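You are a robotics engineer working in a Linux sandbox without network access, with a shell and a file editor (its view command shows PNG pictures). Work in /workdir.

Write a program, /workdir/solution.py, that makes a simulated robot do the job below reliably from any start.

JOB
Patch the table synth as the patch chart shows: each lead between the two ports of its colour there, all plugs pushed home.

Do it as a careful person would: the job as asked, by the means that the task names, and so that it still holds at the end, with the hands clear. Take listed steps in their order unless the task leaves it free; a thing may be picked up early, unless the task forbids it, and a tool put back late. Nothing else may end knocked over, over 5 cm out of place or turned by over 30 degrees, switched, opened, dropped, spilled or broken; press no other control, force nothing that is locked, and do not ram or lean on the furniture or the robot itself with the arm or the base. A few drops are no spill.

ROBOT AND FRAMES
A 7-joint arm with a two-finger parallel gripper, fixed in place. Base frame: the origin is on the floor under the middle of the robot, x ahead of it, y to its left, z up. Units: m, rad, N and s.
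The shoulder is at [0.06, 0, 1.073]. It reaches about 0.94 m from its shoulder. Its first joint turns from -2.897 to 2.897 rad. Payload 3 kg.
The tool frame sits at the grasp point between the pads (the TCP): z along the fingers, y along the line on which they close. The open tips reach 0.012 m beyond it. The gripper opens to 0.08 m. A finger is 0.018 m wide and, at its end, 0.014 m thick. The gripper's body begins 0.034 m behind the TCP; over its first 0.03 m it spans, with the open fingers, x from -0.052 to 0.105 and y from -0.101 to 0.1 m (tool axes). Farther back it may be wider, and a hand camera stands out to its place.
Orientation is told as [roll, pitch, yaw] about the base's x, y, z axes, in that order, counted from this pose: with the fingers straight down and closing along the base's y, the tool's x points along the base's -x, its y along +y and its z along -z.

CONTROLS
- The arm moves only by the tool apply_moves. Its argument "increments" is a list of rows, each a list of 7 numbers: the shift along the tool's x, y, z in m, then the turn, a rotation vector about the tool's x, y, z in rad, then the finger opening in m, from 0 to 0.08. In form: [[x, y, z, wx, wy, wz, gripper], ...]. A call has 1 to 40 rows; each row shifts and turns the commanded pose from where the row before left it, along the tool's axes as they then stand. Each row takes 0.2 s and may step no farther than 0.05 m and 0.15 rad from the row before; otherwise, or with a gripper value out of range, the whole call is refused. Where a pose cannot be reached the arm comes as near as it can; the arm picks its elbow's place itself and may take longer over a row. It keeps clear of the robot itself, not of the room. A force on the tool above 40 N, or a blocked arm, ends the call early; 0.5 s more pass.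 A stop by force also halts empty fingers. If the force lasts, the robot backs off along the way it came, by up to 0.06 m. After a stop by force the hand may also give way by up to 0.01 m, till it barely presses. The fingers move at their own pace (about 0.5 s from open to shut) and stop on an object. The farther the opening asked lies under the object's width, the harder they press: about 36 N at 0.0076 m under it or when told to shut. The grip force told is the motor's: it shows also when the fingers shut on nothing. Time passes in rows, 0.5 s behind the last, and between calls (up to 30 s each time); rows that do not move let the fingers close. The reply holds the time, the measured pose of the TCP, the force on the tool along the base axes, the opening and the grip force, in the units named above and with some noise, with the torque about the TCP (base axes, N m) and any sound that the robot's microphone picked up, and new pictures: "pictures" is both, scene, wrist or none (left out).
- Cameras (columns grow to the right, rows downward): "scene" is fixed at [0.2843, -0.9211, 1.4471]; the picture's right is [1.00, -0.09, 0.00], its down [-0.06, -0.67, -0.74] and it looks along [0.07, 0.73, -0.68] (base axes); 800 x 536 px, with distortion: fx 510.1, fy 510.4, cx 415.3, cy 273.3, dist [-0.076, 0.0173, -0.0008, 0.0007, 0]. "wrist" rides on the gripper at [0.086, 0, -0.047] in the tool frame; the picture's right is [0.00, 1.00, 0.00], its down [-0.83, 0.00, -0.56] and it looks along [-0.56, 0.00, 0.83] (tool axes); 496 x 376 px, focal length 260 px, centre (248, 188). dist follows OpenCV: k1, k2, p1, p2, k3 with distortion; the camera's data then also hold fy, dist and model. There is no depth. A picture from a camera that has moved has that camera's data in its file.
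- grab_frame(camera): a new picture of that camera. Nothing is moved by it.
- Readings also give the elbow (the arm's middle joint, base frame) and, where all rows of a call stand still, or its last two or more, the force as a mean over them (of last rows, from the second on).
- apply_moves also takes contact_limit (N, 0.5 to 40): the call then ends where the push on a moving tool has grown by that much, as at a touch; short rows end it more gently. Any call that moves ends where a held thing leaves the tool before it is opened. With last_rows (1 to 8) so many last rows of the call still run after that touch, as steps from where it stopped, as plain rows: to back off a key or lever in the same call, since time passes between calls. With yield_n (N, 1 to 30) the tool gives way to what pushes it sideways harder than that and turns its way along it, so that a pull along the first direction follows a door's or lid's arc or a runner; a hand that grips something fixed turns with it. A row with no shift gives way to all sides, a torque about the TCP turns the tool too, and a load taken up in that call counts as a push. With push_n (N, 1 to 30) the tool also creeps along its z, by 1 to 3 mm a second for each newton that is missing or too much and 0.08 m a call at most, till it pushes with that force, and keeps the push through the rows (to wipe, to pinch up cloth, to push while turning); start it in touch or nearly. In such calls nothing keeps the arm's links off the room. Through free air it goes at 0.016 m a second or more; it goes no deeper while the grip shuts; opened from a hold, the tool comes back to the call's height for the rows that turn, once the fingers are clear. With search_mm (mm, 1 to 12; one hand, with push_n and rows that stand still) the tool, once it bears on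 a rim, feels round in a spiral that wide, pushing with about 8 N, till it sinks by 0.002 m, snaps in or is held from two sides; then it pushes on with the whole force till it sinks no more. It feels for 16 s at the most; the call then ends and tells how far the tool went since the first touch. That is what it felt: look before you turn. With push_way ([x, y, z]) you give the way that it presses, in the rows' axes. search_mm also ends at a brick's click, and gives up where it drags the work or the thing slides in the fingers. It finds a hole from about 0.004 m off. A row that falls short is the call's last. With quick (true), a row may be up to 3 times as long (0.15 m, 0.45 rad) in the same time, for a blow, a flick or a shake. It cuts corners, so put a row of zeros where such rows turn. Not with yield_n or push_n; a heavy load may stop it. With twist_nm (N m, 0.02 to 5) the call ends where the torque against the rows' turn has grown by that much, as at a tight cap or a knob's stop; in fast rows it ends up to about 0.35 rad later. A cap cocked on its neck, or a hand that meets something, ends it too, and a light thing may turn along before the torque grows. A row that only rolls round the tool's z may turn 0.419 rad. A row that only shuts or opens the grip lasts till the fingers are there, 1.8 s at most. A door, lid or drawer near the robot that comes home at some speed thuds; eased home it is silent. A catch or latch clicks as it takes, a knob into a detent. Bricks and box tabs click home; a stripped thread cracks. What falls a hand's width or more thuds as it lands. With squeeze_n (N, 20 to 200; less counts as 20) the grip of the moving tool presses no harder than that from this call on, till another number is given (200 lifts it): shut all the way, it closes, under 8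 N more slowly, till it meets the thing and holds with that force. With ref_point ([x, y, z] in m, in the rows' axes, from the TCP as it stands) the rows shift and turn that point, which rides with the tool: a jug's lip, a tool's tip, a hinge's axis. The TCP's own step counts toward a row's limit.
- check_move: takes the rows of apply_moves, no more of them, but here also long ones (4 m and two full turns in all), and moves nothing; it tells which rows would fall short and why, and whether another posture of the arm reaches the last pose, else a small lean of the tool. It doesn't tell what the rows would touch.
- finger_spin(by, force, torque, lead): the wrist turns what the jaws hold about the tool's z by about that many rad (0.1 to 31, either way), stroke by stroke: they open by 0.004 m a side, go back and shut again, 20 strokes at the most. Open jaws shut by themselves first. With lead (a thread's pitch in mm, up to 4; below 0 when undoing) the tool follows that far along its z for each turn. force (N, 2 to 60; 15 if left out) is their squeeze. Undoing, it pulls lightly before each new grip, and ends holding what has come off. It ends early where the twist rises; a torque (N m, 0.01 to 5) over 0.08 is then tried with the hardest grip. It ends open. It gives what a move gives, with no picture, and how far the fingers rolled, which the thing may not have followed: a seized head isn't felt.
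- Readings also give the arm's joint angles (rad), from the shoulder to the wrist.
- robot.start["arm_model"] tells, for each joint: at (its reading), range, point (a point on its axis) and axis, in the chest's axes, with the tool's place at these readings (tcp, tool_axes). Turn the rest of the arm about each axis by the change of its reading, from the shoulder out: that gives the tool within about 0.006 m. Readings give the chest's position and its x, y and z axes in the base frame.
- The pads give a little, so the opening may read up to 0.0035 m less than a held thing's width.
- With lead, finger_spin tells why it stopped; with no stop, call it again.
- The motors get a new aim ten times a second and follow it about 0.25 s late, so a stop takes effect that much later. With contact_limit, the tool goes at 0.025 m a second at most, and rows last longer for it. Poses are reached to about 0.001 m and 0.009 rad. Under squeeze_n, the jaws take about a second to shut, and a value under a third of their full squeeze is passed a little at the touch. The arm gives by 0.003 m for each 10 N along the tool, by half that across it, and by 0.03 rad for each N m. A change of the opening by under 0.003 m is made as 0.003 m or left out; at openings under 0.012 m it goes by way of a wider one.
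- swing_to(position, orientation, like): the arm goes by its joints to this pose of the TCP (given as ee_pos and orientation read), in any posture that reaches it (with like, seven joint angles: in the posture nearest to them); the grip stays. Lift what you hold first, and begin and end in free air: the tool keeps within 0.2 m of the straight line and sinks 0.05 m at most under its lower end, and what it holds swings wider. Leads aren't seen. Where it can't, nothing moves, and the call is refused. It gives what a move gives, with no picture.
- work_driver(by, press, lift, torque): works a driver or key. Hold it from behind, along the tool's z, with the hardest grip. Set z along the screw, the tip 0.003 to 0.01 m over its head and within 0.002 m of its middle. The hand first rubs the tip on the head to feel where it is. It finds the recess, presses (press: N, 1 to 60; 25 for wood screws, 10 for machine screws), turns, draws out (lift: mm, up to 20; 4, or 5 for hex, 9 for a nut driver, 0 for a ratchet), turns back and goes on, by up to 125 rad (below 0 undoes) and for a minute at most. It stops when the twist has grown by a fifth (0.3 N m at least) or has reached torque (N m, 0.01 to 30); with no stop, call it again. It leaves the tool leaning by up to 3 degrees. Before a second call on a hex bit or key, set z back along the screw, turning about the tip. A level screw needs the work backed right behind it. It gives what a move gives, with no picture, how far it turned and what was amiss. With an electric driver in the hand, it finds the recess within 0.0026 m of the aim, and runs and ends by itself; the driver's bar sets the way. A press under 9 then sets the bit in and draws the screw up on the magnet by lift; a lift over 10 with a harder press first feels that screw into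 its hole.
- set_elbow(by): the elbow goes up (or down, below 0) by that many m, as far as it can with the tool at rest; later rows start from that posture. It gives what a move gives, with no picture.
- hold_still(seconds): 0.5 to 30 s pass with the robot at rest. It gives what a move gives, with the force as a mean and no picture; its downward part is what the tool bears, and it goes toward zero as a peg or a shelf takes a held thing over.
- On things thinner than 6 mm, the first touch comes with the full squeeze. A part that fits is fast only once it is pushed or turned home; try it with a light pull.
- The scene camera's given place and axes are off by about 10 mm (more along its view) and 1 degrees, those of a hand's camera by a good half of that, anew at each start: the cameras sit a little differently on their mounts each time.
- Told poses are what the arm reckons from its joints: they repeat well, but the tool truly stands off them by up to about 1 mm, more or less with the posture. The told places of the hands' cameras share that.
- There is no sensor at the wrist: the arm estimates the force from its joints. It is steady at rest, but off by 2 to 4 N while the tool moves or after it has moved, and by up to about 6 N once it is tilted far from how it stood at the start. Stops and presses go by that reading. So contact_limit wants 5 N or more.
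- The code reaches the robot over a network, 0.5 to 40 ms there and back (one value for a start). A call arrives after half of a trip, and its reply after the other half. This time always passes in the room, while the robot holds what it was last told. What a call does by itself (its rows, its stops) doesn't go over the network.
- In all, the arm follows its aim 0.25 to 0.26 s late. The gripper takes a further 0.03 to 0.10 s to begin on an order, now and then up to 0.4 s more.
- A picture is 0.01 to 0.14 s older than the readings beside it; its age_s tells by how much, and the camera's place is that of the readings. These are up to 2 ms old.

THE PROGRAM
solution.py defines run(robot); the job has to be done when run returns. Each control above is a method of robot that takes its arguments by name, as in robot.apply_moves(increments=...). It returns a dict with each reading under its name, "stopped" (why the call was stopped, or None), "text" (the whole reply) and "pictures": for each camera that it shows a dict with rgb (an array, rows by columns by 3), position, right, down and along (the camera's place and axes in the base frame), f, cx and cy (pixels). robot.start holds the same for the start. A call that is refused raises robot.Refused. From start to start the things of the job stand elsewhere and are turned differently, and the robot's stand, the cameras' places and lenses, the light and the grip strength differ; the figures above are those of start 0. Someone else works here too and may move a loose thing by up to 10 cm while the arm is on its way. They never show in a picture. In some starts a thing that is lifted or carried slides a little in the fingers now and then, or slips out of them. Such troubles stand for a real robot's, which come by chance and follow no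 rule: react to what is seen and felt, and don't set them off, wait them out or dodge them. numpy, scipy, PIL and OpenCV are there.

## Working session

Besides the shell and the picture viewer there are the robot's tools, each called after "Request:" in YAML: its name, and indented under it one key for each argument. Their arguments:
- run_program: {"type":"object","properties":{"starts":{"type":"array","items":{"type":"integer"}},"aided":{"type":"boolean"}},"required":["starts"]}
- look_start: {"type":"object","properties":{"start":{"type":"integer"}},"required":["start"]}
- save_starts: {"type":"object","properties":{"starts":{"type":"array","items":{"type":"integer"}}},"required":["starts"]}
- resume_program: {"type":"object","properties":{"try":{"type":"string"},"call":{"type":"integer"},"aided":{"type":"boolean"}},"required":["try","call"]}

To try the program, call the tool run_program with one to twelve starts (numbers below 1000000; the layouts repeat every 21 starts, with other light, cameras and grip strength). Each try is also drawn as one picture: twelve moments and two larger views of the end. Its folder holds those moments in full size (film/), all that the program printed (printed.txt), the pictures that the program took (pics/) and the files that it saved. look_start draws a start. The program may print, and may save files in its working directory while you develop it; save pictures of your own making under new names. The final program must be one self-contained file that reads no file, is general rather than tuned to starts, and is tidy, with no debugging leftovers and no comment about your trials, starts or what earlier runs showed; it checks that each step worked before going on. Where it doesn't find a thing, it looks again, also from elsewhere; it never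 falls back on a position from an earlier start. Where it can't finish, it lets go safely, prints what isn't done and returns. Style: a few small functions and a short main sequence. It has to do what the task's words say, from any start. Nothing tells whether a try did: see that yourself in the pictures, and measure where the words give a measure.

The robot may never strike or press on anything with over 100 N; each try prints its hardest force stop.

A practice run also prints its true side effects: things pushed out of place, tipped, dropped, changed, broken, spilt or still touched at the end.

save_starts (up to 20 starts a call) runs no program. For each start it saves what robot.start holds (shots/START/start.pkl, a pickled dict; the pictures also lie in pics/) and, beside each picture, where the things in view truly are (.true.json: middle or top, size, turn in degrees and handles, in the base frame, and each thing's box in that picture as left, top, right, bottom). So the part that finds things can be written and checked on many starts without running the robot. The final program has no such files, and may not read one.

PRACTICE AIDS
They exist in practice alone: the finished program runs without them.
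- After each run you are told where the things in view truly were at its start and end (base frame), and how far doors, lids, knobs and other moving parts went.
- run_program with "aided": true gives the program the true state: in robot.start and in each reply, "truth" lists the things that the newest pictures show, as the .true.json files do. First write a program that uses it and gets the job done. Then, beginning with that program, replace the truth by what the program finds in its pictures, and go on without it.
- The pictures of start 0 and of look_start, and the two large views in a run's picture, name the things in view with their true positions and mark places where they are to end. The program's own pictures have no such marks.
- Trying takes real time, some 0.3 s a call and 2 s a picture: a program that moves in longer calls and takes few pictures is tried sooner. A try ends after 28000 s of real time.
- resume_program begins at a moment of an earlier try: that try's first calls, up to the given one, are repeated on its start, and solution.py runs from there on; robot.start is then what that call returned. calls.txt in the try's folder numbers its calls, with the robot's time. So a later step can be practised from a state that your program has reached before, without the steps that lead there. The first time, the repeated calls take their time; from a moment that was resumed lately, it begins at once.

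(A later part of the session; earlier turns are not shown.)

Request:
run_program:
  starts: [630,633,635,636,637,639,640,642,643,644,648,649]

```text
start 630: the program ran to its end; ended at 1660 s after 679 calls; force stops 1, the hardest at 40 N; side effects: none; picture: runs/042_start630/film.png
truly, at the start (base frame, m): red lead middle [0.458, 0.152, 0.733]; red plug middle [0.461, 0.03, 0.737], turned 19.0 degrees; red plug middle [0.497, 0.036, 0.737], turned 24.0 degrees; yellow lead middle [0.321, -0.586, 0.733]; yellow plug middle [0.312, -0.464, 0.737], turned 168.0 degrees; yellow plug middle [0.348, -0.466, 0.737], turned 45.0 degrees; orange lead middle [0.313, 0.221, 0.733]; orange plug middle [0.305, 0.098, 0.737], turned 174.0 degrees; orange plug middle [0.341, 0.101, 0.737], turned 150.0 degrees; purple lead middle [0.566, -0.544, 0.733]; purple plug middle [0.506, -0.437, 0.737], turned -167.0 degrees; purple plug middle [0.539, -0.424, 0.737], turned 70.0 degrees; blue lead middle [0.575, 0.206, 0.733]; blue plug middle [0.575, 0.083, 0.737], turned 25.0 degrees; blue plug middle [0.61, 0.088, 0.737], turned 175.0 degrees; green lead middle [0.414, 0.228, 0.735]
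truly, at the end (base frame, m): red lead middle [0.426, -0.059, 0.809]; red plug middle [0.47, -0.127, 0.782], turned -89.0 degrees; red plug middle [0.467, -0.079, 0.781], turned -44.0 degrees; yellow lead middle [0.449, -0.087, 0.831]; yellow plug middle [0.473, -0.174, 0.782], turned 138.0 degrees; yellow plug middle [0.422, -0.13, 0.782], turned 94.0 degrees; orange lead middle [0.464, -0.146, 0.809]; orange plug middle [0.476, -0.222, 0.781], turned -93.0 degrees; orange plug middle [0.374, -0.133, 0.781], turned -117.0 degrees; purple lead middle [0.46, -0.215, 0.825]; purple plug middle [0.419, -0.082, 0.781], turned -38.0 degrees; purple plug middle [0.431, -0.273, 0.781], turned -90.0 degrees; blue lead middle [0.494, -0.206, 0.818]; blue plug middle [0.425, -0.178, 0.781], turned -57.0 degrees; blue plug middle [0.479, -0.27, 0.781], turned 93.0 degrees; green lead middle [0.427, -0.326, 0.814]
All plugs are home.

start 633: the program ran to its end; ended at 1728 s after 692 calls; force stops 0; side effects: none; picture: runs/042_start633/film.png
truly, at the start (base frame, m): red lead middle [0.484, 0.147, 0.733]; red plug middle [0.464, 0.026, 0.737], turned 15.0 degrees; red plug middle [0.5, 0.025, 0.737], turned 13.0 degrees; yellow lead middle [0.39, -0.546, 0.733]; yellow plug middle [0.331, -0.442, 0.737], turned 114.0 degrees; yellow plug middle [0.362, -0.424, 0.737], turned 31.0 degrees; orange lead middle [0.321, 0.148, 0.733]; orange plug middle [0.309, 0.026, 0.737], turned 172.0 degrees; orange plug middle [0.345, 0.028, 0.737], turned 141.0 degrees; purple lead middle [0.485, -0.613, 0.733]; purple plug middle [0.478, -0.49, 0.737], turned 164.0 degrees; purple plug middle [0.513, -0.494, 0.737], turned 58.0 degrees; blue lead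 middle [0.607, 0.07, 0.733]; blue plug middle [0.55, -0.039, 0.737], turned -2.0 degrees; blue plug middle [0.584, -0.051, 0.737], turned 148.0 degrees; green lead middle [0.374, 0.145, 0.733]
truly, at the end (base frame, m): red lead middle [0.379, -0.065, 0.803]; red plug middle [0.418, -0.134, 0.781], turned -92.0 degrees; red plug middle [0.417, -0.086, 0.781], turned -30.0 degrees; yellow lead middle [0.434, -0.114, 0.817]; yellow plug middle [0.37, -0.135, 0.781], turned 46.0 degrees; yellow plug middle [0.419, -0.182, 0.781], turned 66.0 degrees; orange lead middle [0.362, -0.233, 0.827]; orange plug middle [0.322, -0.136, 0.781], turned 84.0 degrees; orange plug middle [0.42, -0.23, 0.782], turned 79.0 degrees; purple lead middle [0.418, -0.178, 0.817]; purple plug middle [0.369, -0.087, 0.781], turned 43.0 degrees; purple plug middle [0.374, -0.279, 0.781], turned 48.0 degrees; blue lead middle [0.379, -0.285, 0.822]; blue plug middle [0.371, -0.183, 0.781], turned 28.0 degrees; blue plug middle [0.422, -0.278, 0.782], turned 94.0 degrees; green lead middle [0.358, -0.321, 0.816]
All plugs are home.

start 635: the program ran to its end; ended at 2294 s after 916 calls; force stops 0; side effects: none; picture: runs/042_start635/film.png
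truly, at the start (base frame, m): red lead middle [0.051, 0.727, 0.734]; red plug middle [0.111, 0.621, 0.737], turned 162.0 degrees; red plug middle [0.135, 0.639, 0.737], turned -86.0 degrees; yellow lead middle [0.483, 0.042, 0.733]; yellow plug middle [0.386, 0.118, 0.737], turned -145.0 degrees; yellow plug middle [0.413, 0.143, 0.737], turned 92.0 degrees; orange lead middle [-0.035, 0.592, 0.734]; orange plug middle [0.019, 0.481, 0.737], turned 35.0 degrees; orange plug middle [0.048, 0.502, 0.737], turned 36.0 degrees; purple lead middle [0.62, 0.194, 0.734]; purple plug middle [0.54, 0.291, 0.737], turned -145.0 degrees; purple plug middle [0.57, 0.302, 0.737], turned -147.0 degrees; blue lead middle [0.087, 0.734, 0.734]; blue plug middle [0.19, 0.667, 0.737], turned -117.0 degrees; blue plug middle [0.204, 0.7, 0.737], turned -114.0 degrees; green lead middle [-0.025, 0.634, 0.734]
truly, at the end (base frame, m): red lead middle [0.229, 0.511, 0.798]; red plug middle [0.285, 0.466, 0.781], turned -31.0 degrees; red plug middle [0.247, 0.495, 0.781], turned -82.0 degrees; yellow lead middle [0.319, 0.457, 0.821]; yellow plug middle [0.256, 0.428, 0.781], turned 64.0 degrees; yellow plug middle [0.323, 0.436, 0.781], turned -9.0 degrees; orange lead middle [0.325, 0.353, 0.829]; orange plug middle [0.361, 0.406, 0.781], turned 160.0 degrees; orange plug middle [0.226, 0.39, 0.781], turned -76.0 degrees; purple lead middle [0.321, 0.428, 0.81]; purple plug middle [0.218, 0.457, 0.781], turned -3.0 degrees; purple plug middle [0.369, 0.339, 0.781], turned -27.0 degrees; blue lead middle [0.372, 0.335, 0.807]; blue plug middle [0.399, 0.377, 0.781], turned 139.0 degrees; blue plug middle [0.294, 0.398, 0.781], turned 161.0 degrees; green lead middle [0.401,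 0.307, 0.803]
red: there is no room for the fingers
green: there is no room for the fingers
yellow: a plug does not stand in the fingers
yellow: a plug does not stand in the fingers
red: something lies in the fingers' way
All plugs are home.

start 636: the program ran to its end; ended at 3225 s after 1409 calls; force stops 1, the hardest at 40 N; side effects: none; picture: runs/042_start636/film.png
truly, at the start (base frame, m): red lead middle [0.457, 0.108, 0.735]; red plug middle [0.468, -0.012, 0.737], turned -174.0 degrees; red plug middle [0.499, -0.009, 0.737], turned -167.0 degrees; yellow lead middle [0.318, -0.588, 0.733]; yellow plug middle [0.318, -0.465, 0.737], turned 164.0 degrees; yellow plug middle [0.354, -0.47, 0.737], turned 41.0 degrees; orange lead middle [0.365, 0.181, 0.734]; orange plug middle [0.309, 0.069, 0.737], turned 157.0 degrees; orange plug middle [0.344, 0.065, 0.737], turned 160.0 degrees; purple lead middle [0.456, -0.585, 0.734]; purple plug middle [0.501, -0.471, 0.737], turned 150.0 degrees; purple plug middle [0.533, -0.488, 0.737], turned 151.0 degrees; blue lead middle [0.544, 0.152, 0.733]; blue plug middle [0.558, 0.03, 0.737], turned 32.0 degrees; blue plug middle [0.593, 0.04, 0.737], turned -178.0 degrees; green lead middle [0.403, 0.135, 0.735]
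truly, at the end (base frame, m): red lead middle [0.466, -0.09, 0.818]; red plug middle [0.486, -0.122, 0.781], turned 152.0 degrees; red plug middle [0.483, -0.17, 0.781], turned -83.0 degrees; yellow lead middle [0.46, -0.259, 0.825]; yellow plug middle [0.435, -0.167, 0.781], turned -107.0 degrees; yellow plug middle [0.481, -0.217, 0.781], turned -87.0 degrees; orange lead middle [0.473, -0.223, 0.814]; orange plug middle [0.387, -0.164, 0.781], turned -60.0 degrees; orange plug middle [0.478, -0.266, 0.782], turned 73.0 degrees; purple lead middle [0.406, -0.242, 0.815]; purple plug middle [0.438, -0.119, 0.781], turned -18.0 degrees; purple plug middle [0.428, -0.311, 0.781], turned -84.0 degrees; blue lead middle [0.437, -0.314, 0.815]; blue plug middle [0.433, -0.215, 0.782], turned 41.0 degrees; blue plug middle [0.476, -0.313, 0.781], turned 62.0 degrees; green lead middle [0.418, -0.41, 0.786]
red: something lies in the fingers' way
green: no plug lies free
red: no plug lies free
green: no plug lies free
green: there is no room for the fingers
green: a plug does not stand in the fingers
green: a lead caught or slipped out
green: the fingers missed a plug
green: the fingers missed a plug
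green: the fingers missed a plug
green: the fingers missed a plug
green: the fingers missed a plug
green: the fingers missed a plug
green: a plug slipped out
Not done: green at column 4, row 2; green at column 6, row 2

start 637: the program ran to its end; ended at 1686 s after 697 calls; force stops 0; side effects: none; picture: runs/042_start637/film.png
truly, at the start (base frame, m): red lead middle [0.273, 0.454, 0.733]; red plug middle [0.359, 0.367, 0.737], turned 69.0 degrees; red plug middle [0.381, 0.396, 0.737], turned 67.0 degrees; yellow lead middle [0.678, -0.168, 0.733]; yellow plug middle [0.601, -0.072, 0.737], turned -158.0 degrees; yellow plug middle [0.632, -0.054, 0.737], turned 79.0 degrees; orange lead middle [0.168, 0.397, 0.733]; orange plug middle [0.222, 0.287, 0.737], turned -156.0 degrees; orange plug middle [0.252, 0.308, 0.737], turned -180.0 degrees; purple lead middle [0.79, -0.065, 0.734]; purple plug middle [0.726, 0.04, 0.737], turned -157.0 degrees; purple plug middle [0.758, 0.054, 0.737], turned -157.0 degrees; blue lead middle [0.304, 0.535, 0.733]; blue plug middle [0.392, 0.45, 0.737], turned 71.0 degrees; blue plug middle [0.413, 0.479, 0.737], turned -139.0 degrees; green lead middle [0.227, 0.416, 0.733]
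truly, at the end (base frame, m): red lead middle [0.428, 0.268, 0.803]; red plug middle [0.495, 0.265, 0.781], turned -26.0 degrees; red plug middle [0.468, 0.304, 0.781], turned -18.0 degrees; yellow lead middle [0.455, 0.286, 0.824]; yellow plug middle [0.523, 0.225, 0.781], turned 170.0 degrees; yellow plug middle [0.456, 0.237, 0.781], turned 113.0 degrees; orange lead middle [0.499, 0.231, 0.798]; orange plug middle [0.551, 0.186, 0.781], turned -39.0 degrees; orange plug middle [0.417, 0.209, 0.781], turned -90.0 degrees; purple lead middle [0.508, 0.235, 0.819]; purple plug middle [0.539, 0.119, 0.781], turned -161.0 degrees; purple plug middle [0.428, 0.276, 0.781], turned 89.0 degrees; blue lead middle [0.501, 0.217, 0.803]; blue plug middle [0.484, 0.198, 0.781], turned -53.0 degrees; blue plug middle [0.579, 0.147, 0.781], turned -54.0 degrees; green lead middle [0.595, 0.113, 0.808]
All plugs are home.

start 639: the program ran to its end; ended at 1643 s after 661 calls; force stops 1, the hardest at 49 N; side effects: none; picture: runs/042_start639/film.png
truly, at the start (base frame, m): red lead middle [0.589, 0.48, 0.733]; red plug middle [0.569, 0.359, 0.737], turned 15.0 degrees; red plug middle [0.605, 0.358, 0.737], turned 13.0 degrees; yellow lead middle [0.385, -0.255, 0.733]; yellow plug middle [0.409, -0.134, 0.737], turned -1.0 degrees; yellow plug middle [0.443, -0.147, 0.737], turned -8.0 degrees; orange lead middle [0.423, 0.48, 0.733]; orange plug middle [0.418, 0.358, 0.737], turned 176.0 degrees; orange plug middle [0.454, 0.361, 0.737], turned 152.0 degrees; purple lead middle [0.635, -0.223, 0.733]; purple plug middle [0.616, -0.101, 0.737], turned 173.0 degrees; purple plug middle [0.652, -0.101, 0.737], turned 50.0 degrees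; blue lead middle [0.666, 0.503, 0.733]; blue plug middle [0.659, 0.38, 0.737], turned 22.0 degrees; blue plug middle [0.695, 0.383, 0.737], turned 172.0 degrees; green lead middle [0.53, 0.526, 0.733]
truly, at the end (base frame, m): red lead middle [0.635, 0.253, 0.803]; red plug middle [0.597, 0.241, 0.781], turned -139.0 degrees; red plug middle [0.593, 0.193, 0.781], turned -93.0 degrees; yellow lead middle [0.574, 0.232, 0.816]; yellow plug middle [0.589, 0.145, 0.781], turned 127.0 degrees; yellow plug middle [0.545, 0.197, 0.781], turned 80.0 degrees; orange lead middle [0.571, 0.162, 0.803]; orange plug middle [0.585, 0.097, 0.781], turned -124.0 degrees; orange plug middle [0.498, 0.201, 0.782], turned -113.0 degrees; purple lead middle [0.585, 0.149, 0.807]; purple plug middle [0.549, 0.245, 0.781], turned -24.0 degrees; purple plug middle [0.534, 0.053, 0.781], turned -62.0 degrees; blue lead middle [0.608, 0.111, 0.813]; blue plug middle [0.582, 0.049, 0.781], turned 120.0 degrees; blue plug middle [0.541, 0.149, 0.781], turned 161.0 degrees; green lead middle [0.532, 0.01, 0.806]
All plugs are home.

start 640: the program ran to its end; ended at 1638 s after 675 calls; force stops 0; side effects: none; picture: runs/042_start640/film.png
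truly, at the start (base frame, m): red lead middle [0.282, 0.461, 0.733]; red plug middle [0.359, 0.366, 0.737], turned 63.0 degrees; red plug middle [0.383, 0.392, 0.737], turned 62.0 degrees; yellow lead middle [0.729, -0.166, 0.733]; yellow plug middle [0.633, -0.09, 0.737], turned -144.0 degrees; yellow plug middle [0.659, -0.066, 0.737], turned 91.0 degrees; orange lead middle [0.185, 0.356, 0.733]; orange plug middle [0.251, 0.253, 0.737], turned -149.0 degrees; orange plug middle [0.278, 0.277, 0.737], turned -174.0 degrees; purple lead middle [0.869, 0.038, 0.733]; purple plug middle [0.766, 0.105, 0.737], turned -139.0 degrees; purple plug middle [0.79, 0.132, 0.737], turned 98.0 degrees; blue lead middle [0.448, 0.59, 0.733]; blue plug middle [0.46, 0.467, 0.737], turned 31.0 degrees; blue plug middle [0.495, 0.476, 0.737], turned -179.0 degrees; green lead middle [0.229, 0.417, 0.733]
truly, at the end (base frame, m): red lead middle [0.46, 0.332, 0.8]; red plug middle [0.444, 0.292, 0.782], turned -81.0 degrees; red plug middle [0.482, 0.263, 0.781], turned -67.0 degrees; yellow lead middle [0.441, 0.275, 0.821]; yellow plug middle [0.521, 0.234, 0.781], turned -172.0 degrees; yellow plug middle [0.453, 0.225, 0.781], turned 127.0 degrees; orange lead middle [0.509, 0.238, 0.806]; orange plug middle [0.559, 0.206, 0.781], turned -134.0 degrees; orange plug middle [0.425, 0.186, 0.781], turned -71.0 degrees; purple lead middle [0.493, 0.16, 0.812]; purple plug middle [0.569, 0.138, 0.781], turned -55.0 degrees; purple plug middle [0.415, 0.254, 0.781], turned -102.0 degrees; blue lead middle [0.533, 0.24, 0.805]; blue plug middle [0.492, 0.196, 0.781], turned -52.0 degrees; blue plug middle [0.598, 0.177, 0.782], turned -10.0 degrees; green lead middle [0.623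, 0.164, 0.814]
All plugs are home.

start 642: the program ran to its end; ended at 1639 s after 675 calls; force stops 0; side effects: none; picture: runs/042_start642/film.png
truly, at the start (base frame, m): red lead middle [0.575, 0.493, 0.733]; red plug middle [0.561, 0.371, 0.737], turned 18.0 degrees; red plug middle [0.597, 0.372, 0.737], turned 16.0 degrees; yellow lead middle [0.42, -0.279, 0.733]; yellow plug middle [0.402, -0.157, 0.737], turned 172.0 degrees; yellow plug middle [0.437, -0.157, 0.737], turned 49.0 degrees; orange lead middle [0.45, 0.506, 0.733]; orange plug middle [0.406, 0.392, 0.737], turned 154.0 degrees; orange plug middle [0.441, 0.383, 0.737], turned 134.0 degrees; purple lead middle [0.61, -0.272, 0.733]; purple plug middle [0.6, -0.149, 0.737], turned 168.0 degrees; purple plug middle [0.636, -0.151, 0.737], turned 46.0 degrees; blue lead middle [0.7, 0.479, 0.733]; blue plug middle [0.697, 0.357, 0.737], turned 23.0 degrees; blue plug middle [0.732, 0.361, 0.737], turned 174.0 degrees; green lead middle [0.505, 0.484, 0.733]
truly, at the end (base frame, m): red lead middle [0.543, 0.241, 0.807]; red plug middle [0.584, 0.18, 0.781], turned -104.0 degrees; red plug middle [0.592, 0.227, 0.781], turned -74.0 degrees; yellow lead middle [0.574, 0.221, 0.827]; yellow plug middle [0.576, 0.133, 0.781], turned 124.0 degrees; yellow plug middle [0.537, 0.188, 0.781], turned 73.0 degrees; orange lead middle [0.554, 0.147, 0.809]; orange plug middle [0.568, 0.086, 0.783], turned -84.0 degrees; orange plug middle [0.49, 0.196, 0.781], turned -134.0 degrees; purple lead middle [0.573, 0.134, 0.811]; purple plug middle [0.545, 0.235, 0.781], turned -63.0 degrees; purple plug middle [0.513, 0.046, 0.781], turned -64.0 degrees; blue lead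 middle [0.593, 0.096, 0.814]; blue plug middle [0.56, 0.038, 0.781], turned 103.0 degrees; blue plug middle [0.529, 0.141, 0.781], turned 170.0 degrees; green lead middle [0.507, 0.003, 0.807]
All plugs are home.

start 643: the program ran to its end; ended at 1829 s after 736 calls; force stops 2, the hardest at 54 N; side effects: none; picture: runs/042_start643/film.png
truly, at the start (base frame, m): red lead middle [0.476, 0.241, 0.735]; red plug middle [0.467, 0.12, 0.737], turned -178.0 degrees; red plug middle [0.501, 0.119, 0.737], turned -172.0 degrees; yellow lead middle [0.4, -0.49, 0.733]; yellow plug middle [0.322, -0.403, 0.737], turned 69.0 degrees; yellow plug middle [0.348, -0.374, 0.737], turned 45.0 degrees; orange lead middle [0.337, 0.275, 0.733]; orange plug middle [0.311, 0.155, 0.737], turned 165.0 degrees; orange plug middle [0.347, 0.153, 0.737], turned 141.0 degrees; purple lead middle [0.505, -0.516, 0.733]; purple plug middle [0.481, -0.395, 0.737], turned 175.0 degrees; purple plug middle [0.516, -0.393, 0.737], turned 52.0 degrees; blue lead middle [0.521, 0.231, 0.738]; blue plug middle [0.603, 0.139, 0.737], turned 38.0 degrees; blue plug middle [0.626, 0.184, 0.737], turned 71.0 degrees; green lead middle [0.406, 0.233, 0.733]
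truly, at the end (base frame, m): red lead middle [0.375, 0.021, 0.808]; red plug middle [0.425, -0.042, 0.781], turned -89.0 degrees; red plug middle [0.418, 0.005, 0.782], turned -41.0 degrees; yellow lead middle [0.401, -0.004, 0.83]; yellow plug middle [0.432, -0.089, 0.781], turned 141.0 degrees; yellow plug middle [0.377, -0.05, 0.781], turned 67.0 degrees; orange lead middle [0.358, -0.13, 0.818]; orange plug middle [0.33, -0.057, 0.781], turned 145.0 degrees; orange plug middle [0.439, -0.137, 0.781], turned 104.0 degrees; purple lead middle [0.37, -0.123, 0.812]; purple plug middle [0.399, -0.192, 0.781], turned -74.0 degrees; purple plug middle [0.37, -0.002, 0.781], turned -131.0 degrees; blue lead middle [0.454, -0.111, 0.806]; blue plug middle [0.446, -0.185, 0.781], turned -71.0 degrees; blue plug middle [0.385, -0.097, 0.781], turned -108.0 degrees; green lead middle [0.405, -0.231, 0.806]
orange: the arm falls short of a pose
All plugs are home.

start 644: the program ran to its end; ended at 3267 s after 1332 calls; force stops 2, the hardest at 40 N; side effects: none; picture: runs/042_start644/film.png
truly, at the start (base frame, m): red lead middle [0.479, 0.152, 0.733]; red plug middle [0.458, 0.031, 0.737], turned 15.0 degrees; red plug middle [0.494, 0.03, 0.737], turned 13.0 degrees; yellow lead middle [0.376, -0.62, 0.733]; yellow plug middle [0.333, -0.505, 0.737], turned -179.0 degrees; yellow plug middle [0.368, -0.497, 0.737], turned 55.0 degrees; orange lead middle [0.282, 0.151, 0.733]; orange plug middle [0.302, 0.03, 0.737], turned -165.0 degrees; orange plug middle [0.337, 0.042, 0.737], turned -165.0 degrees; purple lead middle [0.539, -0.561, 0.736]; purple plug middle [0.533, -0.438, 0.737], turned -175.0 degrees; purple plug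 middle [0.571, -0.447, 0.737], turned 162.0 degrees; blue lead middle [0.565, 0.134, 0.733]; blue plug middle [0.534, 0.015, 0.737], turned 10.0 degrees; blue plug middle [0.569, 0.011, 0.737], turned 160.0 degrees; green lead middle [0.422, 0.134, 0.733]
truly, at the end (base frame, m): red lead middle [0.44, -0.059, 0.847]; red plug middle [0.483, -0.132, 0.781], turned -64.0 degrees; red plug middle [0.484, -0.084, 0.781], turned -63.0 degrees; yellow lead middle [0.499, -0.111, 0.845]; yellow plug middle [0.435, -0.132, 0.781], turned 91.0 degrees; yellow plug middle [0.483, -0.18, 0.781], turned 87.0 degrees; orange lead middle [0.459, -0.022, 0.785]; orange plug middle [0.466, 0.067, 0.737], turned 135.0 degrees; orange plug middle [0.388, -0.129, 0.801], turned -123.0 degrees; purple lead middle [0.421, -0.21, 0.823]; purple plug middle [0.435, -0.275, 0.781], turned 108.0 degrees; purple plug middle [0.436, -0.083, 0.781], turned -157.0 degrees; blue lead middle [0.457, -0.271, 0.843]; blue plug middle [0.435, -0.179, 0.781], turned 75.0 degrees; blue plug middle [0.483, -0.276, 0.781], turned 70.0 degrees; green lead middle [0.474, -0.311, 0.809]
orange: a plug slipped out
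blue: a plug does not stand in the fingers
orange: a lead caught or slipped out
orange: a lead caught or slipped out
orange: a lead caught or slipped out
orange: a lead caught or slipped out
orange: a lead caught or slipped out
orange: a lead caught or slipped out
orange: a lead caught or slipped out
orange: a lead caught or slipped out
orange: a lead caught or slipped out
orange: a lead caught or slipped out
orange: a lead caught or slipped out
Not done: orange at column 2, row 3; orange at column 4, row 1

start 648: the program ran to its end; ended at 1660 s after 678 calls; force stops 0; side effects: none; picture: runs/042_start648/film.png
truly, at the start (base frame, m): red lead middle [0.478, 0.199, 0.733]; red plug middle [0.465, 0.077, 0.737], turned 18.0 degrees; red plug middle [0.501, 0.078, 0.737], turned 17.0 degrees; yellow lead middle [0.367, -0.542, 0.733]; yellow plug middle [0.327, -0.426, 0.737], turned -178.0 degrees; yellow plug middle [0.362, -0.419, 0.737], turned 59.0 degrees; orange lead middle [0.298, 0.221, 0.733]; orange plug middle [0.305, 0.099, 0.737], turned -179.0 degrees; orange plug middle [0.34, 0.106, 0.737], turned 157.0 degrees; purple lead middle [0.51, -0.573, 0.733]; purple plug middle [0.512, -0.45, 0.737], turned 163.0 degrees; purple plug middle [0.547, -0.456, 0.737], turned 40.0 degrees; blue lead middle [0.604, 0.209, 0.733]; blue plug middle [0.586, 0.087, 0.737], turned 16.0 degrees; blue plug middle [0.621, 0.087, 0.737], turned 166.0 degrees; green lead middle [0.397, 0.185, 0.733]
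truly, at the end (base frame, m): red lead middle [0.448, -0.043, 0.795]; red plug middle [0.447, -0.113, 0.781], turned -94.0 degrees; red plug middle [0.435, -0.066, 0.782], turned -36.0 degrees; yellow lead middle [0.44, -0.079, 0.811]; yellow plug middle [0.458, -0.159, 0.781], turned 130.0 degrees; yellow plug middle [0.4, -0.124, 0.781], turned 88.0 degrees; orange lead middle [0.444, -0.133, 0.81]; orange plug middle [0.469, -0.206, 0.781], turned 169.0 degrees; orange plug middle [0.353, -0.135, 0.782], turned -115.0 degrees; purple lead middle [0.376, -0.203, 0.811]; purple plug middle [0.389, -0.077, 0.781], turned -73.0 degrees; purple plug middle [0.434, -0.264, 0.781], turned -82.0 degrees; blue lead middle [0.475, -0.16, 0.811]; blue plug middle [0.411, -0.171, 0.781], turned -91.0 degrees; blue plug middle [0.481, -0.253, 0.781], turned -49.0 degrees; green lead middle [0.408, -0.298, 0.805]
All plugs are home.

start 649: the program ran to its end; ended at 1673 s after 676 calls; force stops 0; side effects: none; picture: runs/042_start649/film.png
truly, at the start (base frame, m): red lead middle [0.497, 0.189, 0.733]; red plug middle [0.469, 0.069, 0.737], turned 11.0 degrees; red plug middle [0.504, 0.066, 0.737], turned 9.0 degrees; yellow lead middle [0.33, -0.593, 0.733]; yellow plug middle [0.323, -0.47, 0.737], turned 167.0 degrees; yellow plug middle [0.358, -0.473, 0.737], turned 44.0 degrees; orange lead middle [0.339, 0.207, 0.733]; orange plug middle [0.321, 0.086, 0.737], turned 169.0 degrees; orange plug middle [0.357, 0.085, 0.737], turned 145.0 degrees; purple lead middle [0.515, -0.547, 0.733]; purple plug middle [0.481, -0.428, 0.737], turned 180.0 degrees; purple plug middle [0.517, -0.424, 0.737], turned 57.0 degrees; blue lead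 middle [0.576, 0.213, 0.733]; blue plug middle [0.55, 0.093, 0.737], turned 13.0 degrees; blue plug middle [0.586, 0.09, 0.737], turned 163.0 degrees; green lead middle [0.405, 0.184, 0.733]
truly, at the end (base frame, m): red lead middle [0.458, -0.064, 0.801]; red plug middle [0.498, -0.121, 0.781], turned -75.0 degrees; red plug middle [0.511, -0.075, 0.781], turned -64.0 degrees; yellow lead middle [0.49, -0.078, 0.822]; yellow plug middle [0.485, -0.167, 0.781], turned 151.0 degrees; yellow plug middle [0.452, -0.108, 0.782], turned 84.0 degrees; orange lead middle [0.483, -0.128, 0.808]; orange plug middle [0.472, -0.214, 0.781], turned -130.0 degrees; orange plug middle [0.406, -0.095, 0.781], turned -124.0 degrees; purple lead middle [0.486, -0.172, 0.832]; purple plug middle [0.465, -0.062, 0.781], turned -60.0 degrees; purple plug middle [0.412, -0.247, 0.781], turned -96.0 degrees; blue lead middle [0.464, -0.157, 0.801]; blue plug middle [0.439, -0.154, 0.781], turned -99.0 degrees; blue plug middle [0.458, -0.26, 0.781], turned -65.0 degrees; green lead middle [0.401, -0.289, 0.804]
All plugs are home.
```

```bash
cd /workdir && cp -r src src_v10 && cp solution.py dev/solution_v10_clean.py && cat dev/calls.py dev/pm.py && ls runs/042_start644 && ls runs/042_start644/pics | wc -l && head -5 runs/042_start644/calls.txt | cut -c1-400
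```

```text
import sys
d,a,b=sys.argv[1],int(sys.argv[2]),int(sys.argv[3]); last=0; out=''
for l in open(d+'/calls.txt'):
    n,t,_,k=l.split()[:4]; n=int(n); t=float(t)
    if a<=n<=b:
        s={'grab_frame':f'[G{n}]','check_move':'C','swing_to':'SW'}.get(k,f'{t-last:.1f}')
        out+=s+' '
        if len(out)>150: print(out, f' (t={t})'); out=''
    last=t
print(out)
import cv2,numpy as np,glob,json,sys
d=sys.argv[1]; cols=int(sys.argv[2]); sc=float(sys.argv[3]); ims=[]
for n in sys.argv[4:]:
    f=f'{d}/pics/{n}_wrist.png'
    im=cv2.imread(f); cv2.putText(im,n,(5,20),0,0.7,(255,0,255),2); ims.append(im); j=json.load(open(f[:-3]+'json')); print(n, j['position'], j['along'])
while len(ims)%cols: ims.append(ims[0]*0)
cv2.imwrite('v/a.png',cv2.resize(np.vstack([np.hstack(ims[i:i+cols]) for i in range(0,len(ims),cols)]),None,fx=sc,fy=sc))
calls.txt
film
film.png
pics
printed.txt
solution.py
494
1 1.4 s apply_moves
2 3.5 s apply_moves
3 3.5 s grab_frame
4 7.5 s apply_moves
5 7.5 s grab_frame
```

View /workdir/runs/042_start644/film.png

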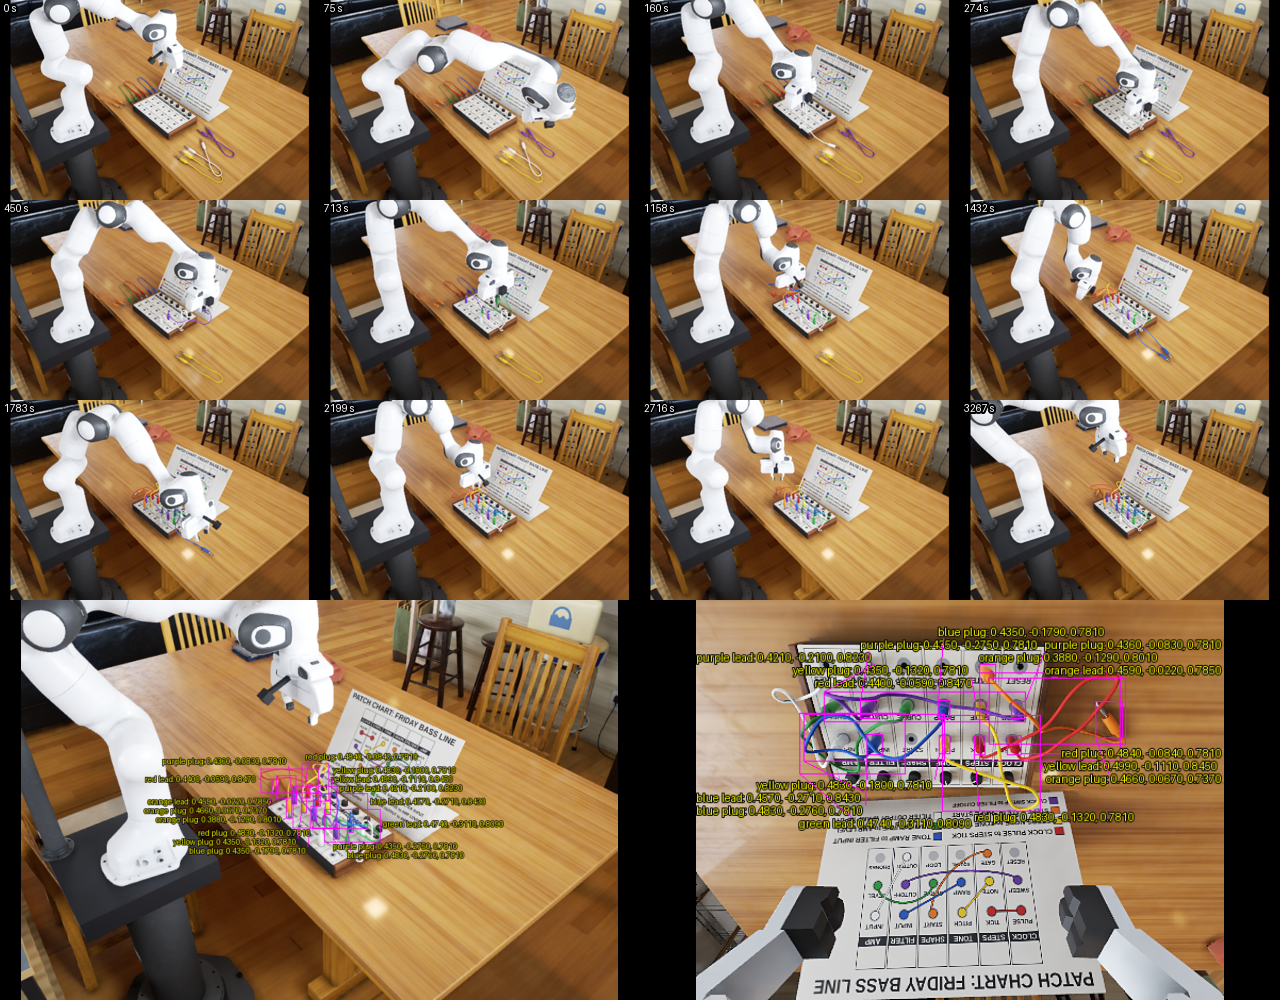

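View /workdir/runs/042_start636/film.png

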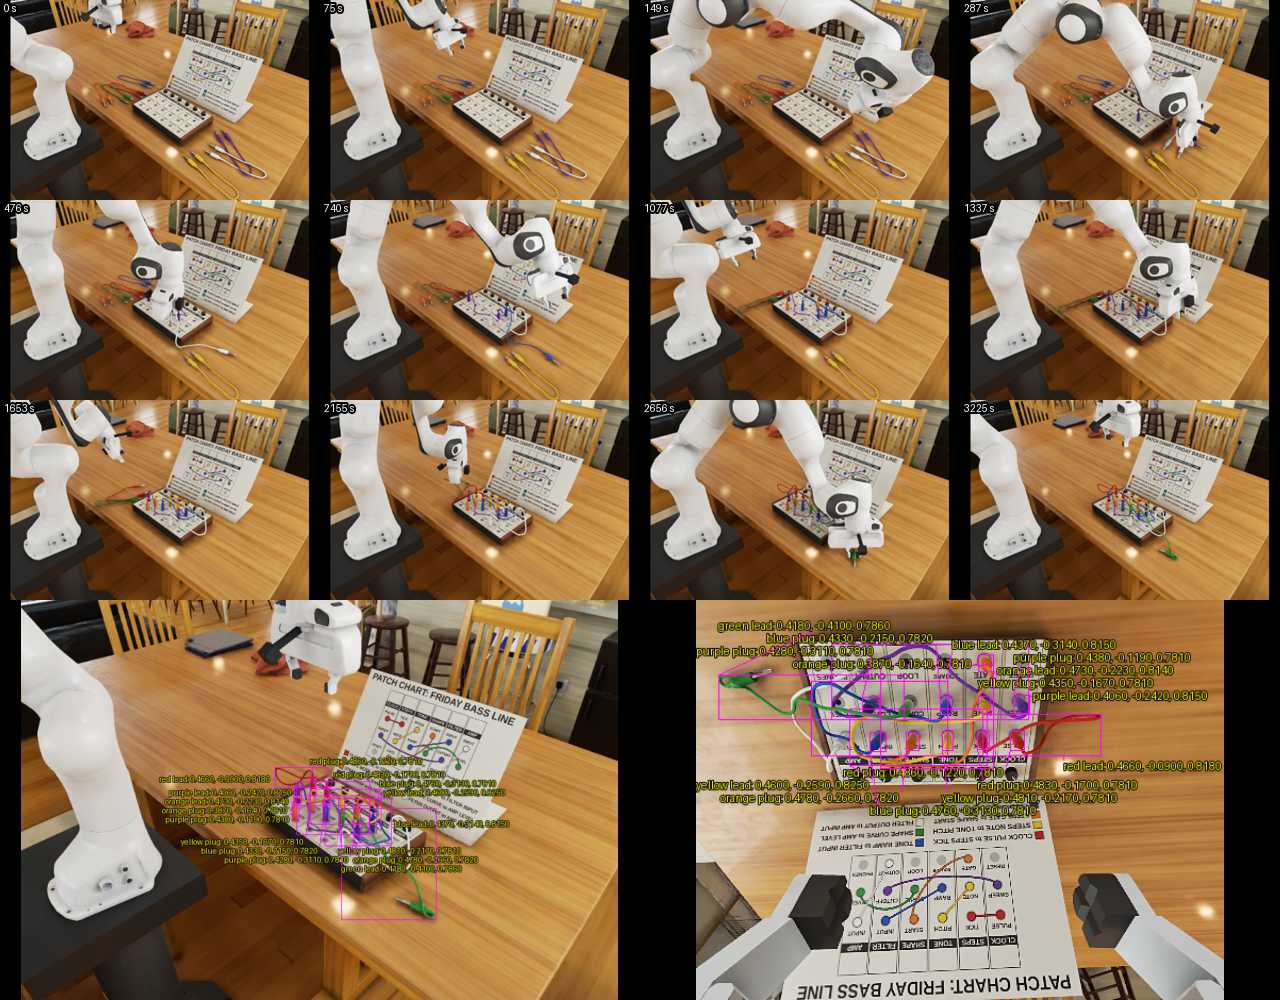

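```bash
cd /workdir && python3 dev/calls.py runs/042_start644 330 620; ls runs/042_start644/pics | grep png | tr '\n' ' ' | sed 's/_wrist.png//g' | cut -c1-1200; ls runs/042_start644/film
```

```text
1.5 18.3 3.1 2.8 4.7 3.1 [G336] 2.2 1.6 1.5 [G340] 1.5 [G342] 3.4 0.9 1.8 1.5 1.6 1.5 0.9 2.1 1.5 7.7 7.7 [G354] 1.9 [G356] C 6.6 [G359] 1.1 [G361] C 0.9   (t=883.9)
0.9 0.9 3.7 2.7 1.0 0.9 0.9 2.1 1.7 15.3 3.7 4.3 1.7 1.5 6.3 [G379] 2.5 1.6 1.5 [G383] 2.8 [G385] 3.5 1.0 0.9 1.0 1.9 1.5 1.5 1.6 0.9 1.9 1.5 7.7 8.8 [G399]   (t=973.6)
1.4 [G401] C 2.1 [G404] 1.1 [G406] C 0.9 0.9 0.9 3.7 2.6 0.9 1.0 2.1 1.7 12.6 3.6 0.9 0.9 4.3 1.7 1.6 18.3 3.1 2.7 4.7 3.0 [G429] 2.5 1.7 1.5 [G433] 1.5   (t=1062.8)
[G435] 3.3 0.9 0.9 0.9 1.9 2.1 8.6 0.9 4.3 [G445] 2.8 [G447] 1.7 [G449] 4.4 [G451] 1.9 [G453] 9.1 [G455] 1.7 [G457] 7.9 SW 5.2 [G461] 1.9 [G463] C 2.7   (t=1128.9)
[G466] 1.1 [G468] C 0.9 3.7 2.4 0.9 2.5 1.8 11.4 3.5 0.9 0.9 0.9 4.4 1.7 1.5 18.2 8.3 3.0 4.7 3.0 [G489] 2.3 2.5 7.6 5.1 5.1 2.9 5.9 1.9 1.0 1.1 1.1 1.1   (t=1243.1)
1.3 1.7 8.5 3.6 4.7 [G507] 2.5 [G509] 1.7 [G511] 4.3 [G513] 2.0 [G515] 8.9 [G517] 1.7 [G519] 5.5 [G521] 2.0 [G523] C 2.9 [G526] 1.2 [G528] C 1.0 3.7 2.7   (t=1308.8)
0.9 1.0 2.1 1.7 14.6 3.7 0.9 4.3 1.7 1.5 18.4 7.3 2.7 4.7 3.1 [G548] 2.5 1.7 1.5 [G552] 1.5 [G554] 3.3 0.9 1.0 1.9 1.5 1.5 1.5 0.9 2.2 1.5 7.7 7.6 [G567]   (t=1416.1)
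2.0 [G569] C 2.1 [G572] 1.1 [G574] C 0.9 3.7 2.5 0.9 0.9 2.2 1.7 15.2 3.5 0.9 0.9 4.4 1.7 1.5 11.5 [G591] 2.5 1.4 1.6 [G595] 1.4 [G597] 3.3 0.9 2.0 1.6   (t=1491.9)
1.5 0.9 2.3 1.5 7.6 7.6 [G608] 1.9 [G610] C 2.2 [G613] 1.1 [G615] C 1.0 0.9 0.9 3.7 
000_scene.png 000 003 006 008 011 013 016 019 021 024 026 032 034 038 040 068 073 075 089 091 095 097 1030 1032 1034 1036 1038 1040 1042 1044 1046 1048 1050 1053 1055 1091 1093 1095 1097 1099 1101 1103 1107 1109 1112 1114 1151 1153 1155 1157 1159 1161 1163 1165 1167 1170 1172 119 1205 1207 1209 1211 1213 1215 1217 1221 1223 1226 1228 124 1265 1267 1269 126 1271 1273 1275 1277 1279 1281 1284 1286 1321 1323 1325 1327 1329 1331 1333 1337 1339 1342 1344 1382 1384 1386 1388 1390 1392 1394 1396 1398 142 144 147 149 176 181 183 195 197 200 202 226 230 232 246 248 251 253 275 279 281 299 301 304 306 326 330 332 346 348 351 353 378 383 385 397 399 403 405 424 428 430 444 446 449 452 476 480 482 492 494 496 498 501 503 505 509 511 514 516 538 557 559 561 563 565 567 569 572 574 577 579 600 604 606 619 621 624 626 644 648 650 662 664 667 669 707 709 711 713 715 717 719 721 723 726 728 752 756 758 773 775 779 781 798 802 804 815 817 821 823 863 865 867 869 871 873 875 879 881 884 886 919 921 923 925 927 929 931 933 935 938 940 976 978 980 982 984 986 988 992 994 997 999 
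00_0s.png
01_75s.png
02_160s.png
03_274s.png
04_450s.png
05_713s.png
06_1158s.png
07_1432s.png
08_1783s.png
09_2199s.png
10_2716s.png
11_3267s.png
```

```bash
cd /workdir && python3 dev/pm.py runs/042_start644 3 1 476 480 482 492 494 496
```

```text
476 [0.3701, -0.2291, 0.9833] [0.1325, 0.546, -0.8272]
480 [0.3708, -0.2298, 0.9298] [0.1253, 0.5506, -0.8253]
482 [0.3698, -0.2298, 0.9017] [0.1323, 0.5465, -0.8269]
492 [0.3867, -0.2084, 1.0871] [0.1942, 0.0072, -0.9809]
494 [0.4094, -0.2467, 1.0281] [0.1488, 0.0117, -0.9889]
496 [0.3356, -0.1695, 1.014] [0.3819, 0.0138, -0.9241]
```

View /workdir/v/a.png

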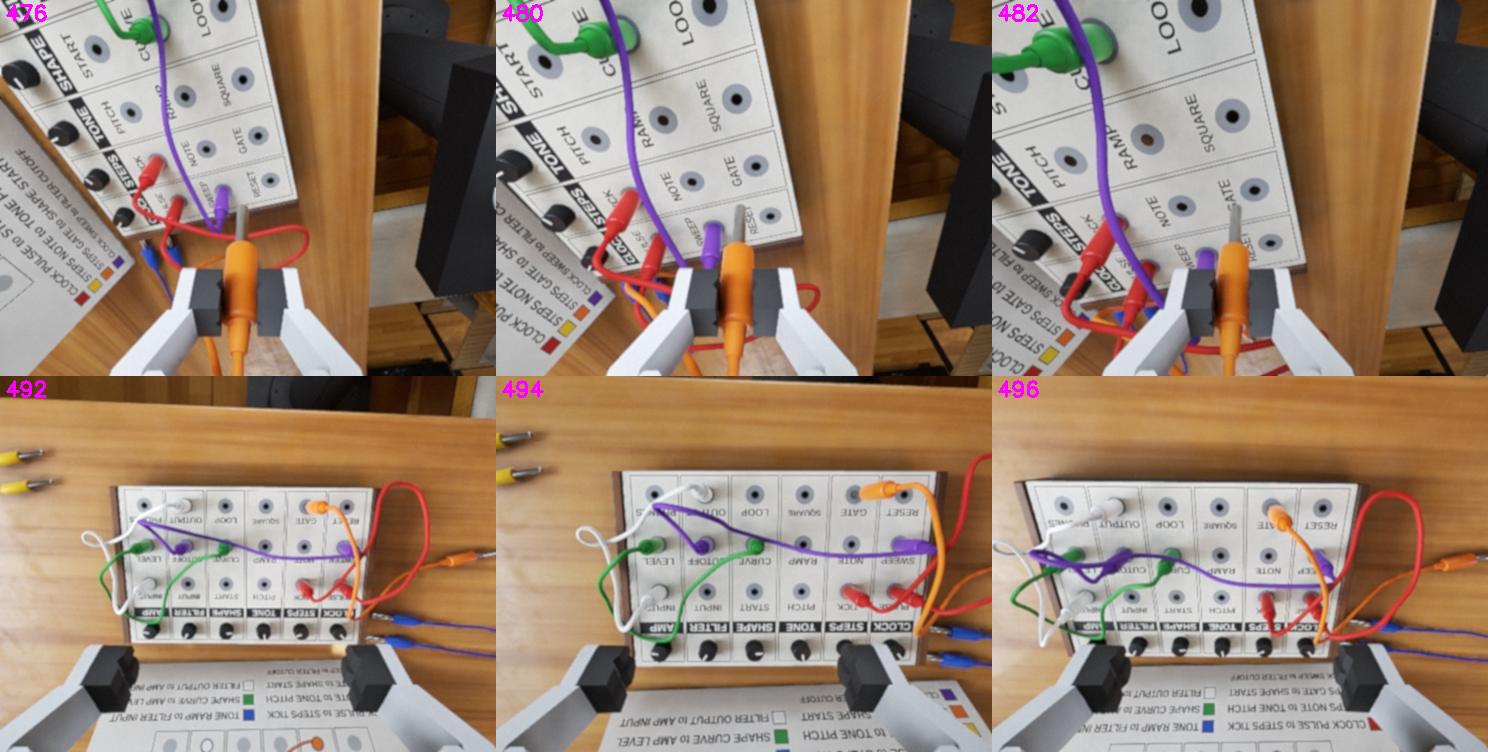

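```bash
cd /workdir && python3 dev/calls.py runs/042_start636 830 1409; ls runs/042_start636/pics | grep png | sed 's/_wrist.png//g' | sort -n | awk '$1>850' | tr '\n' ' '
```

```text
1.6 1.5 [G832] 2.9 [G834] 3.5 0.9 1.0 0.9 1.9 1.5 1.6 1.5 1.5 1.0 2.1 1.3 7.5 8.9 [G849] 1.5 [G851] C 3.0 [G854] 1.1 [G856] 4.9 8.5 1.0 4.3 [G861] 3.1   (t=2077.1)
[G863] 1.8 [G865] 4.5 [G867] 2.0 [G869] 8.6 [G871] 1.7 [G873] 7.2 [G875] 2.0 [G877] 1.9 [G879] C 6.9 1.0 0.9 0.9 3.7 3.1 0.9 1.7 8.6 2.7 2.6 2.1 1.7 1.9   (t=2147.2)
1.0 1.1 1.9 1.9 1.9 1.8 8.5 1.7 1.5 0.9 3.8 [G906] 3.1 [G908] 1.7 [G910] 4.5 [G912] 2.0 [G914] 7.9 [G916] 1.9 [G918] 5.3 [G920] 2.0 [G922] C 2.5 [G925]   (t=2207.4)
1.2 [G927] C 0.9 0.9 3.7 2.8 0.9 1.9 1.7 13.6 3.5 4.4 1.7 1.5 18.4 7.9 2.7 4.7 3.1 [G946] 2.5 1.7 1.5 [G950] 1.5 [G952] 3.5 1.1 0.9 1.8 1.5 1.6 1.5 1.5   (t=2307.3)
2.3 1.5 1.6 0.9 2.7 7.9 3.5 [G968] 2.5 1.2 1.5 [G972] 1.5 [G974] 1.9 7.3 4.3 [G978] 3.0 [G980] 1.8 [G982] 4.5 [G984] 1.9 [G986] 6.9 [G988] 1.7 [G990] 6.6   (t=2374.5)
SW 6.0 [G994] 2.0 [G996] C 3.2 [G999] 1.2 [G1001] C 1.0 0.9 0.9 3.7 2.5 1.0 0.9 0.9 2.3 1.7 13.6 4.4 3.8 0.9 5.9 1.7 1.5 10.8 8.6 2.1 3.0 2.8 1.3 3.9 1.8   (t=2478.2)
1.9 0.9 1.2 0.9 1.3 0.9 1.7 8.5 1.7 5.4 [G1038] 3.0 [G1040] 1.7 [G1042] 4.5 [G1044] 2.0 [G1046] 6.8 [G1048] 1.8 [G1050] 6.3 [G1052] 1.9 [G1054] C 3.1 [G1057]   (t=2535.7)
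1.1 [G1059] C 1.5 1.0 0.9 3.7 2.8 0.9 0.9 1.0 1.7 1.7 3.6 3.3 1.7 1.1 3.9 1.8 1.9 0.9 0.9 1.1 1.2 1.1 3.1 8.5 3.1 3.7 [G1087] 3.0 [G1089] 1.7 [G1091] 4.5   (t=2605.5)
[G1093] 2.0 [G1095] 6.9 [G1097] 1.7 [G1099] 6.0 [G1101] 1.8 [G1103] 3.0 SW 3.6 [G1107] 1.9 [G1109] C 2.3 [G1112] 1.2 [G1114] C 0.9 0.9 0.9 3.8 2.5 0.9   (t=2652.4)
0.9 0.9 1.7 1.8 3.5 3.0 1.7 1.2 2.9 1.7 1.9 1.0 1.1 1.1 1.1 1.1 1.8 8.5 3.1 3.7 [G1142] 2.9 [G1144] 1.7 [G1146] 4.7 [G1148] 1.9 [G1150] 6.9 [G1152] 1.7   (t=2716.1)
[G1154] 6.8 [G1156] 1.9 [G1158] C 2.9 [G1161] 1.2 [G1163] C 0.9 0.9 1.0 3.8 2.7 0.9 0.9 1.9 1.7 3.6 3.2 1.6 1.1 3.5 1.8 1.9 0.9 0.9 1.1 1.2 1.1 1.7 8.5   (t=2781.1)
3.1 4.4 [G1190] 3.0 [G1192] 1.8 [G1194] 4.5 [G1196] 1.9 [G1198] 6.9 [G1200] 1.7 [G1202] 6.4 [G1204] 2.0 [G1206] C 2.8 [G1209] 1.1 [G1211] C 0.9 0.9 0.9   (t=2830.0)
3.8 2.7 0.9 0.9 0.9 1.9 1.7 3.4 2.6 1.5 1.1 2.3 1.7 1.7 1.0 0.9 1.1 1.1 1.1 2.2 8.5 3.1 3.2 [G1239] 3.1 [G1241] 1.7 [G1243] 4.5 [G1245] 1.9 [G1247] 6.9   (t=2897.5)
[G1249] 1.7 [G1251] 7.4 [G1253] 2.0 [G1255] C 2.7 [G1258] 1.1 [G1260] C 1.6 0.9 3.7 2.7 0.9 1.0 1.7 1.7 3.6 2.7 1.6 1.1 2.7 1.8 1.9 0.9 1.1 1.2 1.1 1.1   (t=2951.4)
1.7 8.6 3.1 3.7 [G1286] 2.8 [G1288] 1.8 [G1290] 4.5 [G1292] 2.0 [G1294] 6.8 [G1296] 1.8 [G1298] 6.3 [G1300] 1.9 [G1302] C 2.5 [G1305] 1.1 [G1307] C 1.3   (t=3007.4)
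0.9 0.9 3.7 3.0 0.9 0.9 0.9 1.7 1.8 3.6 2.1 1.3 1.0 1.5 1.7 1.9 1.0 0.9 1.1 1.1 1.2 1.7 8.5 3.1 3.8 [G1335] 3.1 [G1337] 1.7 [G1339] 4.6 [G1341] 2.0 [G1343]   (t=3069.2)
6.9 [G1345] 1.7 [G1347] 6.5 SW 3.0 [G1351] 2.0 [G1353] C 2.5 [G1356] 1.2 [G1358] C 1.1 0.9 0.9 3.7 2.5 0.9 0.9 1.7 1.8 14.3 3.5 0.9 4.4 1.7 1.5 6.2 4.1   (t=3152.3)
4.0 1.1 3.1 5.5 1.9 0.9 1.0 1.1 1.1 1.1 3.1 8.6 3.3 4.5 [G1391] 3.1 [G1393] 1.7 [G1395] 4.5 [G1397] 1.9 [G1399] 6.8 [G1401] 1.8 [G1403] 6.8 [G1405] 1.7   (t=3221.2)
[G1407] 1.9 1.6 
864 866 869 871 888 892 894 910 912 915 917 922 924 926 928 930 932 934 936 938 940 968 970 972 974 976 978 980 982 984 987 989 1009 1013 1015 1031 1035 1037 1041 1043 1045 1047 1049 1051 1053 1057 1059 1062 1064 1102 1104 1106 1108 1110 1112 1114 1117 1119 1122 1124 1152 1154 1156 1158 1160 1162 1164 1166 1168 1172 1174 1177 1179 1208 1210 1212 1214 1216 1218 1220 1222 1224 1227 1229 1256 1258 1260 1263 1265 1267 1269 1271 1273 1276 1278 1306 1308 1310 1312 1314 1316 1318 1320 1322 1325 1327 1354 1356 1358 1360 1362 1364 1366 1368 1370 1373 1375 1403 1405 1407 1409 1411 1413 1415 1419 1421 1424 1426 1460 1462 1464 1466 1468 1470 1472 1474 1476 
```

```bash
cd /workdir && python3 dev/pm.py runs/042_start636 4 0.9 1009 1015 1031 1035 1037 1041 1043 1045 1064 1102 1122 1124
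```

```text
1009 [0.4429, -0.1683, 0.982] [-0.0004, -0.564, -0.8257]
1015 [0.4425, -0.1684, 0.9001] [0.0063, -0.5619, -0.8272]
1031 [0.4439, -0.1678, 0.9825] [-0.0022, -0.56, -0.8285]
1035 [0.4422, -0.167, 0.9415] [0.0005, -0.5589, -0.8292]
1037 [0.4431, -0.1685, 0.9154] [0.0057, -0.5587, -0.8294]
1041 [0.3849, -0.2348, 1.0857] [0.2009, -0.0076, -0.9796]
1043 [0.405, -0.2757, 1.028] [0.1401, -0.0072, -0.9901]
1045 [0.3364, -0.1913, 1.0128] [0.3865, -0.0246, -0.922]
1064 [0.4526, -0.531, 0.8714] [-0.2918, 0.4865, -0.8235]
1102 [0.3854, -0.2342, 1.0882] [0.1963, -0.0072, -0.9805]
1122 [0.446, -0.5552, 0.9339] [0.1406, 0.3961, -0.9074]
1124 [0.4927, -0.5716, 0.8843] [0.1406, 0.3862, -0.9117]
```

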